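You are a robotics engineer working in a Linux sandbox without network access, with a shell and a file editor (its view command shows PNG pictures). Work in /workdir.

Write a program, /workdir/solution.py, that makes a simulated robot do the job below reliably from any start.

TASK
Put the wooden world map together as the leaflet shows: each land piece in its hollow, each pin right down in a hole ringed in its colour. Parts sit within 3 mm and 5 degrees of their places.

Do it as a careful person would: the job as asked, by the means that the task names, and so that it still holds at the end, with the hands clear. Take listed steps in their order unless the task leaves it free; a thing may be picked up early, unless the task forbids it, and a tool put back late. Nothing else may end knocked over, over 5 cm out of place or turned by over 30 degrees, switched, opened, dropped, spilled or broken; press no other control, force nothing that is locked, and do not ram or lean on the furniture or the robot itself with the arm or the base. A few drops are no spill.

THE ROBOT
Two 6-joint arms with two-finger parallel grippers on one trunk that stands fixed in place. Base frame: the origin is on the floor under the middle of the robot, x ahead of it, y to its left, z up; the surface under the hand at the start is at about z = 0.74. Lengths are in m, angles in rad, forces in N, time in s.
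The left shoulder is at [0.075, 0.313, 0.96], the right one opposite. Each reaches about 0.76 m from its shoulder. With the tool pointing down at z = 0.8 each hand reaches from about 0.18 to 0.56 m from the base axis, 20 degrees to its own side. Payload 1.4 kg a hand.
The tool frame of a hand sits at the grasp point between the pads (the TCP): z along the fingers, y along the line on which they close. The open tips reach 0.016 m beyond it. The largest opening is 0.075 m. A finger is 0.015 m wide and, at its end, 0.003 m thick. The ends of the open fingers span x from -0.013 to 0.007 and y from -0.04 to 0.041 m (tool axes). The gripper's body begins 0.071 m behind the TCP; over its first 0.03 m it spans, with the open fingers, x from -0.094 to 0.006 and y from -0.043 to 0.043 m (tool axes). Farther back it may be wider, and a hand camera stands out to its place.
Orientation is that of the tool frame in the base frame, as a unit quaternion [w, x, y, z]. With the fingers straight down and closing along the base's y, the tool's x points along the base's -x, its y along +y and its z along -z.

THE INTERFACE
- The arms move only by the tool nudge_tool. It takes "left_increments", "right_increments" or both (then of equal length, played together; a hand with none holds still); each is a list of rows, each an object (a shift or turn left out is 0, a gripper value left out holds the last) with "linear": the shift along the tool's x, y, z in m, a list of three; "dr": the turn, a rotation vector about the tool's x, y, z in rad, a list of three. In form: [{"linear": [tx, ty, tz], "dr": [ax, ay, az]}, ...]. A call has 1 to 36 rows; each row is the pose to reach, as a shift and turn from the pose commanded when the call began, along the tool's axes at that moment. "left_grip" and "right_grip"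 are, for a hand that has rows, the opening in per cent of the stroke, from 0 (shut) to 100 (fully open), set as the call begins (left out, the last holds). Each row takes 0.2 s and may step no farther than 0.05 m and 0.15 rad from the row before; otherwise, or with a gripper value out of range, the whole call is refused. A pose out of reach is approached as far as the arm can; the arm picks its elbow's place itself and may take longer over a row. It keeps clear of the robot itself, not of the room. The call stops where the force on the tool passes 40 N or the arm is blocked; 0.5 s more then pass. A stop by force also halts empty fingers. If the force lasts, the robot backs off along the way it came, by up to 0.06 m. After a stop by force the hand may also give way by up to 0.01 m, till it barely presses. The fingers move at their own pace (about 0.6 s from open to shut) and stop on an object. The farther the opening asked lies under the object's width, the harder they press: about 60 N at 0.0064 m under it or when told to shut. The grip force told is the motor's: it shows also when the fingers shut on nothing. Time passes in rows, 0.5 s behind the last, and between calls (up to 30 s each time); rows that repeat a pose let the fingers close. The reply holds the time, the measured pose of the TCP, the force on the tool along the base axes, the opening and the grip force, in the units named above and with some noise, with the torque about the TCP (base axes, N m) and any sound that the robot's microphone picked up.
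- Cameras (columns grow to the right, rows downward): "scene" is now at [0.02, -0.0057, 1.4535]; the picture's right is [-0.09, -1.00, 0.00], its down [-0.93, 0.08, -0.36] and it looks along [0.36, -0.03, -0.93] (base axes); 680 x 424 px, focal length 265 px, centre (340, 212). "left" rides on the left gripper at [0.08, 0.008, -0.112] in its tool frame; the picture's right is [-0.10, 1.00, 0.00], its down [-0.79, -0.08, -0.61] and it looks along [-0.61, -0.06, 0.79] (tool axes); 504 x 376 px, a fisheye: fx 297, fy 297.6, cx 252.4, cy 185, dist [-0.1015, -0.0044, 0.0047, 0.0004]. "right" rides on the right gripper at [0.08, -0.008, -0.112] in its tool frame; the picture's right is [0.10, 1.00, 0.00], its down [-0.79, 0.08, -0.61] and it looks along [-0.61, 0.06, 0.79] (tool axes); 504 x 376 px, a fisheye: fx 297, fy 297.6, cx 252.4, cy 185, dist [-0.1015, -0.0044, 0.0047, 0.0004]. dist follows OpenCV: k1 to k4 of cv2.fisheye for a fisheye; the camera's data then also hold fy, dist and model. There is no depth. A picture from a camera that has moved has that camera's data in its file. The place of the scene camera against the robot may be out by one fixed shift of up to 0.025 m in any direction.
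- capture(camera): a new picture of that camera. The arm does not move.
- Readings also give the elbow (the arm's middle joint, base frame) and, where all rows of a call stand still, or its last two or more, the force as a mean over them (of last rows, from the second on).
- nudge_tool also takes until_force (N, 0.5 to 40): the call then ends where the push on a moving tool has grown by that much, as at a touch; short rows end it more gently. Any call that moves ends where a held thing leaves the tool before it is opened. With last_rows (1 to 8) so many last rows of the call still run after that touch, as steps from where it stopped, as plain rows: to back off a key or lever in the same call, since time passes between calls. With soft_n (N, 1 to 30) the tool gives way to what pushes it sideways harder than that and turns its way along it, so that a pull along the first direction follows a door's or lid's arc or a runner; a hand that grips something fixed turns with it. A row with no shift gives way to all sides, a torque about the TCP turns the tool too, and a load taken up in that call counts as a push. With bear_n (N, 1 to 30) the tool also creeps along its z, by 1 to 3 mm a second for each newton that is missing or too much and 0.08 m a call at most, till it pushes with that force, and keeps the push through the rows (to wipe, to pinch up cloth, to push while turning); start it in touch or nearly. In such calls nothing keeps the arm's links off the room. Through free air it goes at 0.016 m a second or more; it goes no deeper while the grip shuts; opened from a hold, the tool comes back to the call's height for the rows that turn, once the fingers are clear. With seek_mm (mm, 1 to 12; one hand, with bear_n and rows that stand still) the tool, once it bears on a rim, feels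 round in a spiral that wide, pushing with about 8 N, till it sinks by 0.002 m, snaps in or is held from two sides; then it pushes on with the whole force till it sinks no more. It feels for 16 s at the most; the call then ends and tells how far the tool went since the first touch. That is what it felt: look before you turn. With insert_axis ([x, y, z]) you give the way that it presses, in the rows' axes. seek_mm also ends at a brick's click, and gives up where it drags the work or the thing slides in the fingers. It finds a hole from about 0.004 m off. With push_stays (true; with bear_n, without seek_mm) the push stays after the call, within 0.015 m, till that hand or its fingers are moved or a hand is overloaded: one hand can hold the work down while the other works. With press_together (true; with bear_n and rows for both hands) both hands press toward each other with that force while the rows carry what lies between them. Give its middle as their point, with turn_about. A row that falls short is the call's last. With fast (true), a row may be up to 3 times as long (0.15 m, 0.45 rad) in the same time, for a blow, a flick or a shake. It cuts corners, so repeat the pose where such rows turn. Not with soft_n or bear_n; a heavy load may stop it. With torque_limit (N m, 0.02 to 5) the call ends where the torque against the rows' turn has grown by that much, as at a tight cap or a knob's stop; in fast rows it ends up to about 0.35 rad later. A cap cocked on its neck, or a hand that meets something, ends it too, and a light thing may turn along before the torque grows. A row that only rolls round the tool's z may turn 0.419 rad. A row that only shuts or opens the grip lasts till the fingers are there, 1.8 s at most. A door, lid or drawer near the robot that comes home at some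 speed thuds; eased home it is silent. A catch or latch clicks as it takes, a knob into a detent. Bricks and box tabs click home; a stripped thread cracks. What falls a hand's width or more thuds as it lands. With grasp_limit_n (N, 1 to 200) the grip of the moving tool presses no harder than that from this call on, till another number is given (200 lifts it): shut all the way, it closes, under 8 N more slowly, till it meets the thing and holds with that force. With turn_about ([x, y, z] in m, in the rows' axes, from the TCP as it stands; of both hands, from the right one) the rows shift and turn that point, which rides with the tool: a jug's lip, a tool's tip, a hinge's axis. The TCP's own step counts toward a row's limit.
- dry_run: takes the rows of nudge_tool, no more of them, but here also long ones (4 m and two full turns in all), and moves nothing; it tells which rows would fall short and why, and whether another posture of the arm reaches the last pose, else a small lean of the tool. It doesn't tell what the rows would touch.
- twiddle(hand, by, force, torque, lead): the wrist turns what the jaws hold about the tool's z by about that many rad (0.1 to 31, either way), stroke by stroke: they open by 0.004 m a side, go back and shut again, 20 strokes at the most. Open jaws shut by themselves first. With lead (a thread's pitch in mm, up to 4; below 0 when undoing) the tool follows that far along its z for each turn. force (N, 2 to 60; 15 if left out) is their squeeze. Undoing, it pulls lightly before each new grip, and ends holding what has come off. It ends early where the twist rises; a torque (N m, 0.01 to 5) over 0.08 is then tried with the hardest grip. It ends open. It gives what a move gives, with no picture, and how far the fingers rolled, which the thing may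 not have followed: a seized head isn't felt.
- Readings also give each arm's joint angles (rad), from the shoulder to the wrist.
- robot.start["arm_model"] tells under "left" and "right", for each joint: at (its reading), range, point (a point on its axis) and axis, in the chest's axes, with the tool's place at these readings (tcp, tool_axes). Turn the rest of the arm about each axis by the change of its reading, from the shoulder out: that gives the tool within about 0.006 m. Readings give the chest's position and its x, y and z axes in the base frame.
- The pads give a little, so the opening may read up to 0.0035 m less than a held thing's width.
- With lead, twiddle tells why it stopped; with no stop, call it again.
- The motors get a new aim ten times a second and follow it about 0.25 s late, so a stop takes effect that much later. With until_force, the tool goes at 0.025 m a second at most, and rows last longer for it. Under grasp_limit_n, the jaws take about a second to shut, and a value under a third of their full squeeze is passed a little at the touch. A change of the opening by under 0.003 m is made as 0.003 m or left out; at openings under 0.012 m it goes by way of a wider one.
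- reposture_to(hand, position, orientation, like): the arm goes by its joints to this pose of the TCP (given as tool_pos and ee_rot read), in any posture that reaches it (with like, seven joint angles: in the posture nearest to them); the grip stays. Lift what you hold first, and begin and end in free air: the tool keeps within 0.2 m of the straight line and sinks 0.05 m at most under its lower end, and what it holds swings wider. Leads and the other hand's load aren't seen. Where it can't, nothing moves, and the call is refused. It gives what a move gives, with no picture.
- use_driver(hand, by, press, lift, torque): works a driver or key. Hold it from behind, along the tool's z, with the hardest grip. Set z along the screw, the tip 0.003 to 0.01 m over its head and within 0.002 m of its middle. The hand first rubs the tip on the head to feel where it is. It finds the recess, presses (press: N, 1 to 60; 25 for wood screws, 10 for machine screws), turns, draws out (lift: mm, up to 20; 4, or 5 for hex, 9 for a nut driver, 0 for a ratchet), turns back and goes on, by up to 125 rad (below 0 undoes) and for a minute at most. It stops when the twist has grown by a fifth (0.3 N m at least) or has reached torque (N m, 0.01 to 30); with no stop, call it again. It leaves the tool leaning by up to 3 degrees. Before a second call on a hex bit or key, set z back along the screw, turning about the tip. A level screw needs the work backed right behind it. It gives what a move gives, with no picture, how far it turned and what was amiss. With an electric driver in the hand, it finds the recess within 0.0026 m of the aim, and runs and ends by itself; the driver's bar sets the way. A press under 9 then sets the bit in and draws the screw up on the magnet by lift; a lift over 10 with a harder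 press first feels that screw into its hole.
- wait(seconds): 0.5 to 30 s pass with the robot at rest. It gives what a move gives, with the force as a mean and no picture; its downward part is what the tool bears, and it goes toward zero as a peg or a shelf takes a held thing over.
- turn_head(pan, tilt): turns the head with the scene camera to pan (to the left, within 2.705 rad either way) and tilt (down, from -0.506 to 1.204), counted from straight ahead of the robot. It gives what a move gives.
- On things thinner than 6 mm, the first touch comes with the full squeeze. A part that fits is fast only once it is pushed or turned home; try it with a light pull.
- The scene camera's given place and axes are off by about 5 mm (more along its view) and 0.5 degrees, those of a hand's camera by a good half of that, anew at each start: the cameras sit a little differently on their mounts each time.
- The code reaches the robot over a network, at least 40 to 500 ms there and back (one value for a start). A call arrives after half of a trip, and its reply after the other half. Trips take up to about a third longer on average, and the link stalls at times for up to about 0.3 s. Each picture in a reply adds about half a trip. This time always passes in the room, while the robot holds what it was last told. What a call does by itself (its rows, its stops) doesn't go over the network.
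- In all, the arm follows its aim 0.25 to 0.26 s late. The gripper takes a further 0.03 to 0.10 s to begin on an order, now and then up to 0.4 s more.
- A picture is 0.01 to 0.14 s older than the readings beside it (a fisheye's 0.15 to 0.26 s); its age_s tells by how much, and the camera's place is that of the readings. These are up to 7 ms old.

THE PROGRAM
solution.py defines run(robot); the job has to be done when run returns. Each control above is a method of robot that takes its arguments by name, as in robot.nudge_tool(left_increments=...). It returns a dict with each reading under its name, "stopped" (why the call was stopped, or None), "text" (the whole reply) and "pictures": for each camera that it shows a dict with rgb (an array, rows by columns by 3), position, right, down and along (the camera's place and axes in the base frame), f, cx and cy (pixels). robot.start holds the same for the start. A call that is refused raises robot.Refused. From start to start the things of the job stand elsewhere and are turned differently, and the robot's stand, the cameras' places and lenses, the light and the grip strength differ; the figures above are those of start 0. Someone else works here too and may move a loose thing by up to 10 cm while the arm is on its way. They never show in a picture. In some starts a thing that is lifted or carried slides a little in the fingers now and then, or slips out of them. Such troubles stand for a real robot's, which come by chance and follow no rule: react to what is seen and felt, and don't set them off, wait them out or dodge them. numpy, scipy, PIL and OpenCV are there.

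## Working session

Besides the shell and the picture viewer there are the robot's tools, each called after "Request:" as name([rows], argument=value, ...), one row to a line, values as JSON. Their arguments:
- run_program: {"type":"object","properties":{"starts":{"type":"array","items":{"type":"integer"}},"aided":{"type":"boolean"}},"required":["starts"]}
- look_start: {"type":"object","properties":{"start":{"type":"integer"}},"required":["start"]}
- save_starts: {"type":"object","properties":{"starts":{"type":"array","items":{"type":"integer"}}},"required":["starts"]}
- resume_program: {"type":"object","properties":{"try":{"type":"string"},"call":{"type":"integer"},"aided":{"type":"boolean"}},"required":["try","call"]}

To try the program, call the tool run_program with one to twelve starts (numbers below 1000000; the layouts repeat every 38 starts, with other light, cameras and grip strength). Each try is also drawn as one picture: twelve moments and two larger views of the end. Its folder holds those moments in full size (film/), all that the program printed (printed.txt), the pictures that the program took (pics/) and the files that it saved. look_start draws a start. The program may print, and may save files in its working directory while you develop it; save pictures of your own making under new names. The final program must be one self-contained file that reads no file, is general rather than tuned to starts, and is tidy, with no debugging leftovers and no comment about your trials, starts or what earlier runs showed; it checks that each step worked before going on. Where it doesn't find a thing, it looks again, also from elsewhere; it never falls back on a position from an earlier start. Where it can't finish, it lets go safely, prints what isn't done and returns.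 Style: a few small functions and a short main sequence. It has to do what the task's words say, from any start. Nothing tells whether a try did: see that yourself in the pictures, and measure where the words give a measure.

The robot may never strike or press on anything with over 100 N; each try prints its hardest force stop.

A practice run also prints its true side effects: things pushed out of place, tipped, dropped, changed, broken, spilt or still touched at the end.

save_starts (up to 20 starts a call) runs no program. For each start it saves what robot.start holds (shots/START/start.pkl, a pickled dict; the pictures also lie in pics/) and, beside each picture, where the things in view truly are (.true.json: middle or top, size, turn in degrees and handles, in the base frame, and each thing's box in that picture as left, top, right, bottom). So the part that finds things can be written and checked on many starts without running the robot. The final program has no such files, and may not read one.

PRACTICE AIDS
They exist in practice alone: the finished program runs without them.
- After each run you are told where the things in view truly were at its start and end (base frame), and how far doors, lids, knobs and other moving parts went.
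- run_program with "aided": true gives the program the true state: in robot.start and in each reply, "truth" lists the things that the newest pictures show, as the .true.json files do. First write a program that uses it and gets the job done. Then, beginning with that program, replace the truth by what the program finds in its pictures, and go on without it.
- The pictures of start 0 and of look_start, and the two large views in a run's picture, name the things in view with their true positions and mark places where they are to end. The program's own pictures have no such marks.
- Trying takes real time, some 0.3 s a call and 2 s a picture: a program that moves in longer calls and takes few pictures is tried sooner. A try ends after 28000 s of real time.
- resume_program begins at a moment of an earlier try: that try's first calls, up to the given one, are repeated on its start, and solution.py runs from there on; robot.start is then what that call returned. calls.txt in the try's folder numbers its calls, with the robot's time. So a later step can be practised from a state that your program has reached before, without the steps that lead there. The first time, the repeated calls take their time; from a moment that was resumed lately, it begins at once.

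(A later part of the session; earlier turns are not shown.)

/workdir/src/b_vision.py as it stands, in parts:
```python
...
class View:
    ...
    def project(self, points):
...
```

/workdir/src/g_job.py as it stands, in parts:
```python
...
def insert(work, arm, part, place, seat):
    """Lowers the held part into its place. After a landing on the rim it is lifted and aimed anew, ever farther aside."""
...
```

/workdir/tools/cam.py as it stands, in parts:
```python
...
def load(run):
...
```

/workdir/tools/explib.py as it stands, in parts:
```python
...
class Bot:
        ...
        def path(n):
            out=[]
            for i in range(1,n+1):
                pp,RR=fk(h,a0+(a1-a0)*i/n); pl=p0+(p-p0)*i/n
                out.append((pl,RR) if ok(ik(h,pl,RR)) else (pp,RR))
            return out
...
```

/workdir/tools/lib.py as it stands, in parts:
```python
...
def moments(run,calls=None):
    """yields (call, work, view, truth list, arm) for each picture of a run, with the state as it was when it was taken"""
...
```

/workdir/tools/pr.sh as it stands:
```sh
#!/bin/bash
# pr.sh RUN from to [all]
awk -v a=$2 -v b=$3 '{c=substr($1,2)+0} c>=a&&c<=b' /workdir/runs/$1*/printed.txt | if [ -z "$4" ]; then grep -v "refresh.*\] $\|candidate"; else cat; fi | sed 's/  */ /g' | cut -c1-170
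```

View /workdir/v/m.png

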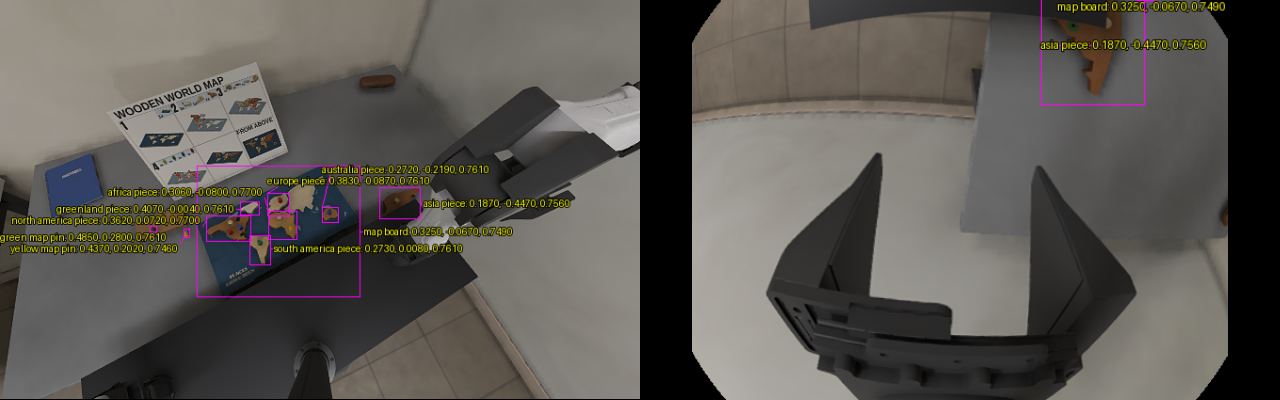

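```bash
cd /workdir && cat > /tmp/tri.py <<'EOF'
import sys; sys.path.insert(0,'/workdir/tools')
from lib import *
V={c:v for c,w,v,T,a in moments('027_start245',(229,247,43))}
def px(x,y): return np.array([503-x/1.3,375-y/1.3])
obs=[(V[229],px(1283-884,363)),(V[247],px(475,993-551)),(V[43],np.array([674,361])/1.3)]
r=least_squares(lambda p:np.concatenate([v.project(p[None])[0]-q for v,q in obs]),[.15,-.41,.88]); print(r.x*1000,r.fun)
EOF
python /tmp/tri.py; tools/pr.sh 027_start246 245 310 | cut -c1-160
```

```text
[ 149.85 -437.07  854.4 ] [ 0.4   1.25  2.57 -1.19  8.96  7.47]
 [248 p85 t564] at [-1.06 0.48 -1.39 2.18 -4.36 -6.58] [-0.7 -1. 1.9]
 [250 p86 t566] at [-1.18 0.04 -0.84 2.63 -5.3 -4.59] [ 0.1 -0.1 -0.2]
 [251 p86 t568] width 12.0 10.8
 [252 p87 t568] refresh red pin 0.00 [ 0.09 0.24 0.45 -0.53 0.43 -0. ] UNSEEN
 [257 p89 t580] INSERT red pin [ 0.71 1.41 13.6 ] [-4.69 -2.46 -0.19] [-0.5 0.8 -0.3] T[0.273, -0.269] [0.769, 0.8] t1
 [259 p90 t583] INSERT red pin [ 4.41 -11.64 6.9 ] [ 44.26 -14.96 -0.53] [0.7 0.5 1.1] T[0.277, -0.281] [0.763, 0.793] t2
 [261 p91 t588] refresh North America 0.38 [ 0.45 0.82 1.75 -4.1 22.36 -5.54] UNSEEN
 [261 p91 t588] INSERT red pin [ 3.98 -10.83 11.25] [ 80.12 -23.39 -3.15] [ 0.8 -3.3 1.6] T[0.276, -0.28] [0.767, 0.798] t4
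 [263 p92 t593] refresh North America 0.31 [ -0.53 2.05 0.16 -4.8 7.23 -19.66] UNSEEN
 [263 p92 t593] INSERT red pin [ 3.07 -10.14 16.4 ] [107.55 -27.84 -0.8 ] [ 1.2 -2.5 0.7] T[0.275, -0.279] [0.772, 0.803] t6
 [265 p93 t598] refresh North America 0.22 [ -2.17 0.9 0.6 -2.56 0.79 -30.67] UNSEEN
 [265 p93 t598] INSERT red pin [ 2.4 -8.67 22.9 ] [136.42 -38.21 -0.08] [ 1.1 -2.8 0.9] T[0.274, -0.277] [0.778, 0.81] t7
 [267 p94 t603] refresh North America 0.23 [ -2.56 0.64 0.71 -2.73 2.81 -36.75] UNSEEN
 [267 p94 t603] INSERT red pin [ 1.39 -6.93 28.2 ] [158.98 -46.8 -2.76] [ 1.7 -4. 2.4] T[0.273, -0.276] [0.783, 0.815] t9
 [269 p95 t608] refresh North America 0.20 [ 0.92 2.31 0.26 -7.33 6.03 -0.12] UNSEEN
 [269 p95 t608] INSERT red pin [ 1.01 -5.91 30.87] [167.12 -48.72 4.85] [ 2.2 -3. 1.8] T[0.273, -0.274] [0.786, 0.818] t10
 [271 p96 t613] refresh North America 0.16 [ 0.3 -0.74 0.41 -2.44 3.95 -27.18] UNSEEN
 [271 p96 t613] INSERT red pin [ 1.04 -3.41 36.04] [188.59 -54.02 7.46] [ 1.9 -2.9 2.7] T[0.272, -0.271] [0.791, 0.823] t11
 [273 p97 t618] refresh North America 0.17 [ -0.69 0.1 0.91 -3.44 3.21 -49.86] UNSEEN
 [273 p97 t618] INSERT red pin [-0.42 -3.6 36.63] [185.03 -53.95 7.18] [ 1.2 -3.5 2.4] T[0.271, -0.271] [0.791, 0.824] t11
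 [275 p98 t623] refresh North America 0.18 [ -0.16 -0.98 0.79 -0.77 3.63 -34.77] UNSEEN
 [275 p98 t623] INSERT red pin [ 0.92 -1.71 38.76] [192.53 -59.68 3.96] [ 1.6 -3.9 2.2] T[0.272, -0.27] [0.793, 0.826] t12
 [277 p99 t628] refresh North America 0.19 [ 0.33 1.09 -0.14 -3.31 4.87 -17.73] UNSEEN
 [277 p99 t628] INSERT red pin [-0.86 -0.95 40.88] [202.66 -61.34 4.03] [ 1.3 -4.2 3. ] T[0.271, -0.269] [0.795, 0.828] t12
 [279 p100 t633] refresh North America 0.14 [ 0.22 0.33 0.11 -1.34 5.85 -15.41] UNSEEN
 [279 p100 t633] INSERT red pin [ 0.68 -1.4 39.2 ] [191.87 -57.5 7.5 ] [ 1.1 -2.5 2. ] T[0.272, -0.269] [0.794, 0.826] t12
 [281 p101 t638] refresh North America 0.18 [ 1.4 1.26 -0.05 -2.18 6.9 -19.74] UNSEEN
 [281 p101 t638] INSERT red pin [ 0.87 0.5 41.52] [205.13 -65.12 1.09] [ 0.6 -3.7 2.5] T[0.272, -0.267] [0.796, 0.829] t13
 [283 p102 t643] refresh North America 0.18 [ -1.26 -0.14 0.54 -2.22 3.72 -48.19] UNSEEN
 [283 p102 t643] INSERT red pin [-0.35 -0.24 40.73] [200.78 -59.73 11.56] [ 1.4 -3.8 3. ] T[0.271, -0.268] [0.795, 0.828] t13
 [285 p103 t648] refresh North America 0.21 [ 0.88 0.85 -0.04 -0.98 6.27 -11.36] UNSEEN
 [285 p103 t648] INSERT red pin [ 1.55 -0.08 40.15] [197.99 -60.29 9.83] [ 0.7 -3.1 2.5] T[0.273, -0.268] [0.795, 0.827] t12
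 [285 p103 t648] SETBACK the red pin doesn't go into the hole in North America
 [296 p104 t678] streaks [ 1.42 15.8 ]
 [296 p104 t678] plan red pin left to hole in pin holder [0.46 0.18] cost 6.14 hold 9 lean 0.70 leeway 0.0
 [300 p105 t689] felt 3.2
 [303 p106 t694] at [-0.18 -1.06 -2.03 2.43 -6.39 4.44] [ 0.3 1.1 -0.2]
 [304 p106 t695] at [ 0.16 -0.07 -0.89 2.27 -5.78 1.59] [-2.3 -2. 0.2]
 [305] STOPPED stopped in row 4 (left hand): the held thing left the tool; the commanded pose is now the measured one
 [305 p106 t697] SETBACK the left arm stopped: stopped in row 4 (left hand): the held thing left the tool; the commanded pose is now the measured one
 [309 p107 t706] streaks [ 1.8 10.69]
 [309 p107 t706] plan red pin left to spot on the table [0.37 0.27] cost 6.47 hold 21 lean 0.00 leeway 0.0
```

```bash
cd /workdir && tools/pr.sh 027_start246 240 259 all | cut -c1-160; cat tools/t_log.py; python tools/t_log.py 027_start246 left 254 262
```

```text
 [243 p84 t546] refresh board 0.92 [ -0.02 -1.39 -1.73 4.47 -9.43 -10.28] 
 [243 p84 t546] refresh Asia 0.99 [-0.41 0.42 -0.45 -6.12 6.86 5.28] 
 [243 p84 t546] CHECK Asia [-0.48 -0.34 -0.45] app 0.7 top 0.4 ang 47 T[0.295, -0.011] [0.754, 0.786] t0
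 [243 p84 t546] refresh board 0.94 [-0.03 -0.15 -0.01 1.56 0.45 -0.16] 
 [243 p84 t546] refresh Asia 0.99 [ 0.09 0.24 -0.51 -0.72 -0.95 -0.09] 
 [243 p84 t546] BRING red pin hole in North America cpu 23
 [243 p84 t546] plan red pin left to hole in North America [ 0.25 -0.27] cost 1.19 hold 4 lean 0.60 leeway 0.0
 [247 p85 t562] refresh pin holder 0.99 [ 0.46 -1.49 -4.28 -8.16 -5.39 10.63] 
 [247 p85 t562] refresh red pin 1.00 [ 0.05 -0.21 -0.24 0.54 -0.77 0.01] 
 [248 p85 t564] at [-1.06 0.48 -1.39 2.18 -4.36 -6.58] [-0.7 -1. 1.9]
 [249 p86 t564] refresh pin holder 0.97 [ 1.03 0.35 0.27 -0.1 1.96 0.21] 
 [249 p86 t564] refresh red pin 0.79 [-0.13 -0.03 -0.21 -0.01 0.33 0.03] 
 [250 p86 t566] at [-1.18 0.04 -0.84 2.63 -5.3 -4.59] [ 0.1 -0.1 -0.2]
 [251 p86 t568] width 12.0 10.8
 [252 p87 t568] refresh pin holder 0.87 [ 0.22 0.27 0.33 0.63 0.64 -5.49] 
 [252 p87 t568] refresh red pin 0.00 [ 0.09 0.24 0.45 -0.53 0.43 -0. ] UNSEEN
 [255 p88 t577] refresh red pin 1.00 [ 0.11 -0.01 0.88 0.5 -0.06 0. ] 
 [255 p88 t577] refresh board 0.99 [-0.74 3.02 1.63 -9.74 24.99 17.98] 
 [255 p88 t577] refresh North America 0.98 [-0.04 -0.04 -0.21 2.08 -2.51 0.06] 
 [257 p89 t580] refresh red pin 1.00 [-0. -0.02 -0.01 0.09 -0.08 0.01] 
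 [257 p89 t580] refresh board 0.94 [-0.28 0.72 -0.08 -1. 0.12 -0.03] 
 [257 p89 t580] refresh North America 0.96 [ 0.12 0.09 -0. 0.36 -2.45 -0.7 ] 
 [257 p89 t580] INSERT red pin [ 0.71 1.41 13.6 ] [-4.69 -2.46 -0.19] [-0.5 0.8 -0.3] T[0.273, -0.269] [0.769, 0.8] t1
 [259 p90 t583] refresh red pin 1.00 [ 0.01 -0.1 0.09 0.68 -0.12 0.01] 
 [259 p90 t583] refresh board 0.92 [ 0.58 0.6 -1.02 1.73 -0.33 0.44] 
 [259 p90 t583] refresh North America 0.95 [ 0.03 0.02 -0. -1.26 -0.04 -0.51] 
 [259 p90 t583] INSERT red pin [ 4.41 -11.64 6.9 ] [ 44.26 -14.96 -0.53] [0.7 0.5 1.1] T[0.277, -0.281] [0.763, 0.793] t2
import pickle,sys; sys.path.insert(0,'tools')
from lib import *
s,log=pickle.load(open(f'/workdir/runs/{sys.argv[1]}/log.pkl','rb')); side=sys.argv[2]
for i in range(int(sys.argv[3])-1,int(sys.argv[4])):
    n,k,r=log[i]
    if side+'_tool_pos' in r: print(i+1,r[side+'_tool_pos'],r[side+'_ft_force'],r[side+'_width'],len(k.get(side+'_increments',[])),r[side+'_joint angles'],r['time_s'],r['stopped'],np.array(k[side+'_increments'][-1]['linear'])*1000 if side+'_increments' in k else '',[r[q] for q in r if 'reach' in q])
    else: print(i+1,n,k)
254 [0.2626, -0.2793, 0.8372] [1.3, -0.6, -0.2] 0.0108 29 [1.237, 1.061, 0.0, 0.89, 0.525, 1.588, 0.024] 577.4 None [  41.71 -504.72  -54.17] []
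255 capture {'camera': 'left'}
256 [0.2617, -0.2786, 0.8222] [-0.5, 0.8, -0.3] 0.0108 5 [1.239, 1.054, 0.0, 0.97, 0.438, 1.599, 0.044] 579.5 None [ 8.21 -0.92 10.39] []
257 capture {'camera': 'left'}
258 [0.2646, -0.2894, 0.8151] [0.7, 0.5, 1.1] 0.0108 13 [1.241, 1.077, 0.0, 0.981, 0.358, 1.6, 0.045] 583.3 None [13.61 -0.86 18.6 ] []
259 capture {'camera': 'left'}
260 [0.2631, -0.2876, 0.8198] [0.8, -3.3, 1.6] 0.0108 19 [1.243, 1.028, 0.0, 1.075, 0.278, 1.602, 0.047] 588.3 None [ 8.09  0.05 -5.89] []
261 capture {'camera': 'left'}
262 [0.2614, -0.2857, 0.8245] [1.2, -2.5, 0.7] 0.0108 19 [1.244, 0.99, 0.0, 1.143, 0.22, 1.604, 0.049] 593.3 None [ 6.49 -0.28 -4.78] []
```

```bash
cd /workdir && ls runs/027_start246; sed -n 255,262p runs/027_start246/calls.txt | cut -c1-400; python - <<'EOF'
import pickle
s,log=pickle.load(open('/workdir/runs/027_start246/log.pkl','rb'))
r=log[257][2]; print({k:v for k,v in r.items() if k not in('truth',)})
import numpy as np
np.set_printoptions(precision=1,suppress=True)
for i in (255,257,259): print(np.array([x['linear']+x['dr'] for x in log[i][1]['left_increments']])*1000)
EOF
```

```text
calls.txt
film
film.png
log.pkl
pics
printed.txt
solution.py
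states.pkl
255 577.6 s capture
256 579.5 s nudge_tool
257 579.8 s capture
258 583.3 s nudge_tool
259 583.6 s capture
260 588.3 s nudge_tool
261 588.5 s capture
262 593.3 s nudge_tool
{'stopped': None, 'time_s': 583.3, 'left_tool_pos': [0.2646, -0.2894, 0.8151], 'left_ee_rot': [0.293, 0.522, 0.775, -0.203], 'left_ft_force': [0.7, 0.5, 1.1], 'left_moment': [0.01, 0.01, -0.04], 'left_width': 0.0108, 'left_grasp_force': 57.7, 'left_joint angles': [1.241, 1.077, 0.0, 0.981, 0.358, 1.6, 0.045], 'left_elbow': [0.142, 0.0609, 1.0848], 'right_tool_pos': [0.0339, -0.5095, 0.993], 'right_ee_rot': [0.031, 0.749, 0.661, -0.035], 'right_ft_force': [0.2, -0.2, -0.3], 'right_moment': [-0.01, -0.02, 0.02], 'right_width': 0.0745, 'right_grasp_force': 0.0, 'right_joint angles': [-1.695, -0.148, 0.0, 1.899, 1.299, 1.571, 0.002], 'right_elbow': [0.0621, -0.281, 1.2211], "left joints allow a turn about the tool's z of": [0.873, -0.349], 'chest position': [0.0001, -0.0002, 0.96], 'chest axes': [[1.0, 0.0, 0.0], [0.0, 1.0, 0.0001], [0.0, -0.0001, 1.0]], 'head pan, tilt': [0.002, 1.101], 'pictures': {}}
[[  2.   -0.2   2.7  -1.8  -5.6  -4.2]
 [  4.   -0.5   5.3  -3.6 -11.3  -8.5]
 [  6.1  -0.7   7.9  -5.4 -16.9 -12.8]
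 [  8.2  -0.9  10.4  -7.2 -22.6 -17.1]
 [  8.2  -0.9  10.4  -7.2 -22.6 -17.1]]
[[-1.9 -0.5 -1.7 -0.   0.  -0.1]
 [-3.8 -1.  -3.4 -0.   0.  -0.2]
 [-3.8 -1.  -3.4 -0.   0.  -0.2]
 [-2.  -1.  -1.  -0.   0.1 -0.2]
 [-0.1 -1.   1.3 -0.   0.1 -0.2]
 [ 1.8 -0.9  3.7 -0.   0.1 -0.2]
 [ 1.8 -0.9  3.7 -0.   0.1 -0.2]
 [ 4.1 -0.9  6.7 -0.   0.2 -0.2]
 [ 6.4 -0.9  9.7 -0.   0.2 -0.2]
 [ 8.8 -0.9 12.7 -0.   0.2 -0.2]
 [11.2 -0.9 15.7 -0.   0.3 -0.2]
 [13.6 -0.9 18.6 -0.   0.3 -0.1]
 [13.6 -0.9 18.6 -0.   0.3 -0.1]]
[[ -1.3  -0.   -3.5  -0.    0.1  -0.1]
 [ -2.6  -0.   -6.9  -0.1   0.2  -0.2]
 [ -3.8  -0.  -10.4  -0.1   0.4  -0.2]
 [ -5.   -0.1 -13.9  -0.2   0.5  -0.3]
 [ -6.1  -0.1 -17.4  -0.2   0.6  -0.4]
 [ -7.2  -0.1 -20.9  -0.2   0.7  -0.5]
 [ -8.3  -0.1 -24.4  -0.3   0.9  -0.5]
 [ -9.4  -0.1 -27.9  -0.3   1.   -0.6]
 [ -9.4  -0.1 -27.9  -0.3   1.   -0.6]
 [ -7.5  -0.1 -25.5  -0.3   1.   -0.6]
 [ -5.6  -0.1 -23.2  -0.3   1.1  -0.6]
 [ -3.8  -0.  -20.8  -0.3   1.1  -0.6]
 [ -3.8  -0.  -20.8  -0.3   1.1  -0.6]
 [ -1.4  -0.  -17.8  -0.3   1.1  -0.6]
 [  0.9  -0.  -14.8  -0.3   1.2  -0.6]
 [  3.3   0.  -11.8  -0.3   1.2  -0.6]
 [  5.7   0.   -8.8  -0.3   1.3  -0.6]
 [  8.1   0.1  -5.9  -0.3   1.3  -0.6]
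 [  8.1   0.1  -5.9  -0.3   1.3  -0.6]]
```

```bash
cd /workdir && tools/pr.sh 027_start293 630 680 | cut -c1-160 | grep -v "UNSEEN"; python tools/t_log.py 027_start293 left 643 652
```

```text
 [633 p197 t1428] at [-0.23 -1.03 -2.2 1.62 -1.79 -1.33] [-0.4 -0.2 0.8]
 [637 p198 t1432] at [ 0.48 -0.16 0.43 2.16 0.19 -1.28] [ 0. -0.3 -0.2]
 [638 p198 t1433] width 12.0 11.0
 [644 p201 t1442] INSERT red pin [-1.39 -1.3 18.29] [-2.39 3.47 -7.1 ] [-2.4 1.7 0.1] T[0.383, -0.018] [0.775, 0.805] t0
 [646 p202 t1446] INSERT red pin [-0.39 -0.16 8.77] [ 1.93 0.24 -3.45] [ 0.9 -1.3 5.7] T[0.384, -0.017] [0.765, 0.795] t0
 [647 p202 t1450] PUSHED [ 1.24 164.71 70.33 -134.81 4.16 1.87] [-0.9, 0.0, 29.7]
 [649 p203 t1452] INSERT red pin [ 13.52 -10.65 79.51] [-61.28 40.9 -16.14] [ 0.1 0.9 -1.5] T[0.395, -0.028] [0.834, 0.865] t5
 [651 p204 t1457] INSERT red pin [ 15.5 -16.66 74.61] [-77.32 54.1 5.15] [-0.4 -0.2 0. ] T[0.398, -0.031] [0.833, 0.864] t6
 [653 p205 t1462] INSERT red pin [ 4.95 -3.55 74.66] [-67.21 48.28 -2.09] [ 0.2 -0.1 -0.1] T[0.386, -0.019] [0.831, 0.862] t6
 [655 p206 t1467] INSERT red pin [ 2.85 0.37 74.23] [-66.7 50.01 -0.45] [-0.1 0.5 -0.3] T[0.383, -0.015] [0.831, 0.862] t6
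 [657 p207 t1472] INSERT red pin [ 0.07 1.65 73.84] [-69.52 48.54 2.09] [-0.2 -0.4 -0.7] T[0.38, -0.014] [0.83, 0.861] t6
 [659 p208 t1477] INSERT red pin [ 1.91 -0.65 74.61] [-68.08 46.88 1.52] [ 0.1 1.3 -1.1] T[0.382, -0.016] [0.83, 0.862] t6
 [661 p209 t1482] INSERT red pin [ 0.25 1.29 75.43] [-70.57 47.95 1.06] [0.4 0. 0.1] T[0.38, -0.014] [0.831, 0.862] t6
 [663 p210 t1487] INSERT red pin [-2.12 -2.27 72.76] [-69.53 51.52 3.55] [ 0.7 0.6 -0.1] T[0.379, -0.017] [0.83, 0.861] t6
 [665 p211 t1492] INSERT red pin [ 2.13 -0.57 75.16] [-71.81 50.1 0.75] [-0.3 -1. 0. ] T[0.383, -0.016] [0.831, 0.863] t6
 [667 p212 t1497] INSERT red pin [-2.52 2.49 73.36] [-69.05 49.58 1.9 ] [ 0.9 -1.2 0.2] T[0.378, -0.013] [0.829, 0.861] t6
 [669 p213 t1502] INSERT red pin [ 2.24 -2.3 74.72] [-69.81 47.95 1.08] [-0.8 0.5 -1.5] T[0.382, -0.018] [0.83, 0.862] t6
 [671 p214 t1507] INSERT red pin [-0.78 2.16 73.94] [-69.41 49.11 1.81] [0.1 0. 0.2] T[0.38, -0.013] [0.83, 0.862] t6
 [673 p215 t1512] INSERT red pin [-1.92 -1.01 73.36] [-66.18 50.37 1.76] [-0.5 -0.7 0.1] T[0.379, -0.016] [0.83, 0.861] t6
 [675 p216 t1517] INSERT red pin [ 2.34 -2.56 75.48] [-70.8 46.77 -0.52] [ 0. -0.4 0.1] T[0.383, -0.018] [0.831, 0.862] t6
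 [675 p216 t1517] SETBACK the red pin doesn't go into the hole in North America
 [676 p216 t1521] RESYNC [23.98 0.29 73.78 -2.73 87.08 0.82]
643 [0.3757, -0.0186, 0.8101] [-2.4, 1.7, 0.1] 0.011 6 [0.775, 0.983, 0.0, 1.049, 1.082, 1.538, 0.028] 1442.1 None [ 2.2   2.17 17.92] []
644 capture {'camera': 'left'}
645 [0.3773, -0.0183, 0.7998] [0.9, -1.3, 5.7] 0.011 13 [0.771, 1.002, 0.0, 1.054, 1.059, 1.538, 0.031] 1445.9 None [ 0.28  2.43 23.08] []
646 capture {'camera': 'left'}
647 [0.3744, -0.0175, 0.7923] [-0.9, 0.0, 29.7] 0.011 15 [0.773, 1.011, 0.0, 1.07, 1.045, 1.532, 0.03] 1450.0 None [30.62  2.16 79.57] []
648 [0.3868, -0.0292, 0.8681] [0.1, 0.9, -1.5] 0.011 6 [0.771, 0.92, 0.0, 0.923, 1.192, 1.527, 0.024] 1452.5 None [-18.7   -5.02 -89.91] []
649 capture {'camera': 'left'}
650 [0.3907, -0.0313, 0.8663] [-0.4, -0.2, 0.0] 0.011 16 [0.77, 0.918, 0.0, 0.935, 1.164, 1.534, 0.04] 1456.8 None [-2.04  3.16  8.86] []
651 capture {'camera': 'left'}
652 [0.378, -0.0186, 0.8642] [0.2, -0.1, -0.1] 0.011 20 [0.77, 0.824, 0.0, 1.112, 1.082, 1.534, 0.04] 1462.0 None [17.31  0.79  0.  ] []
```

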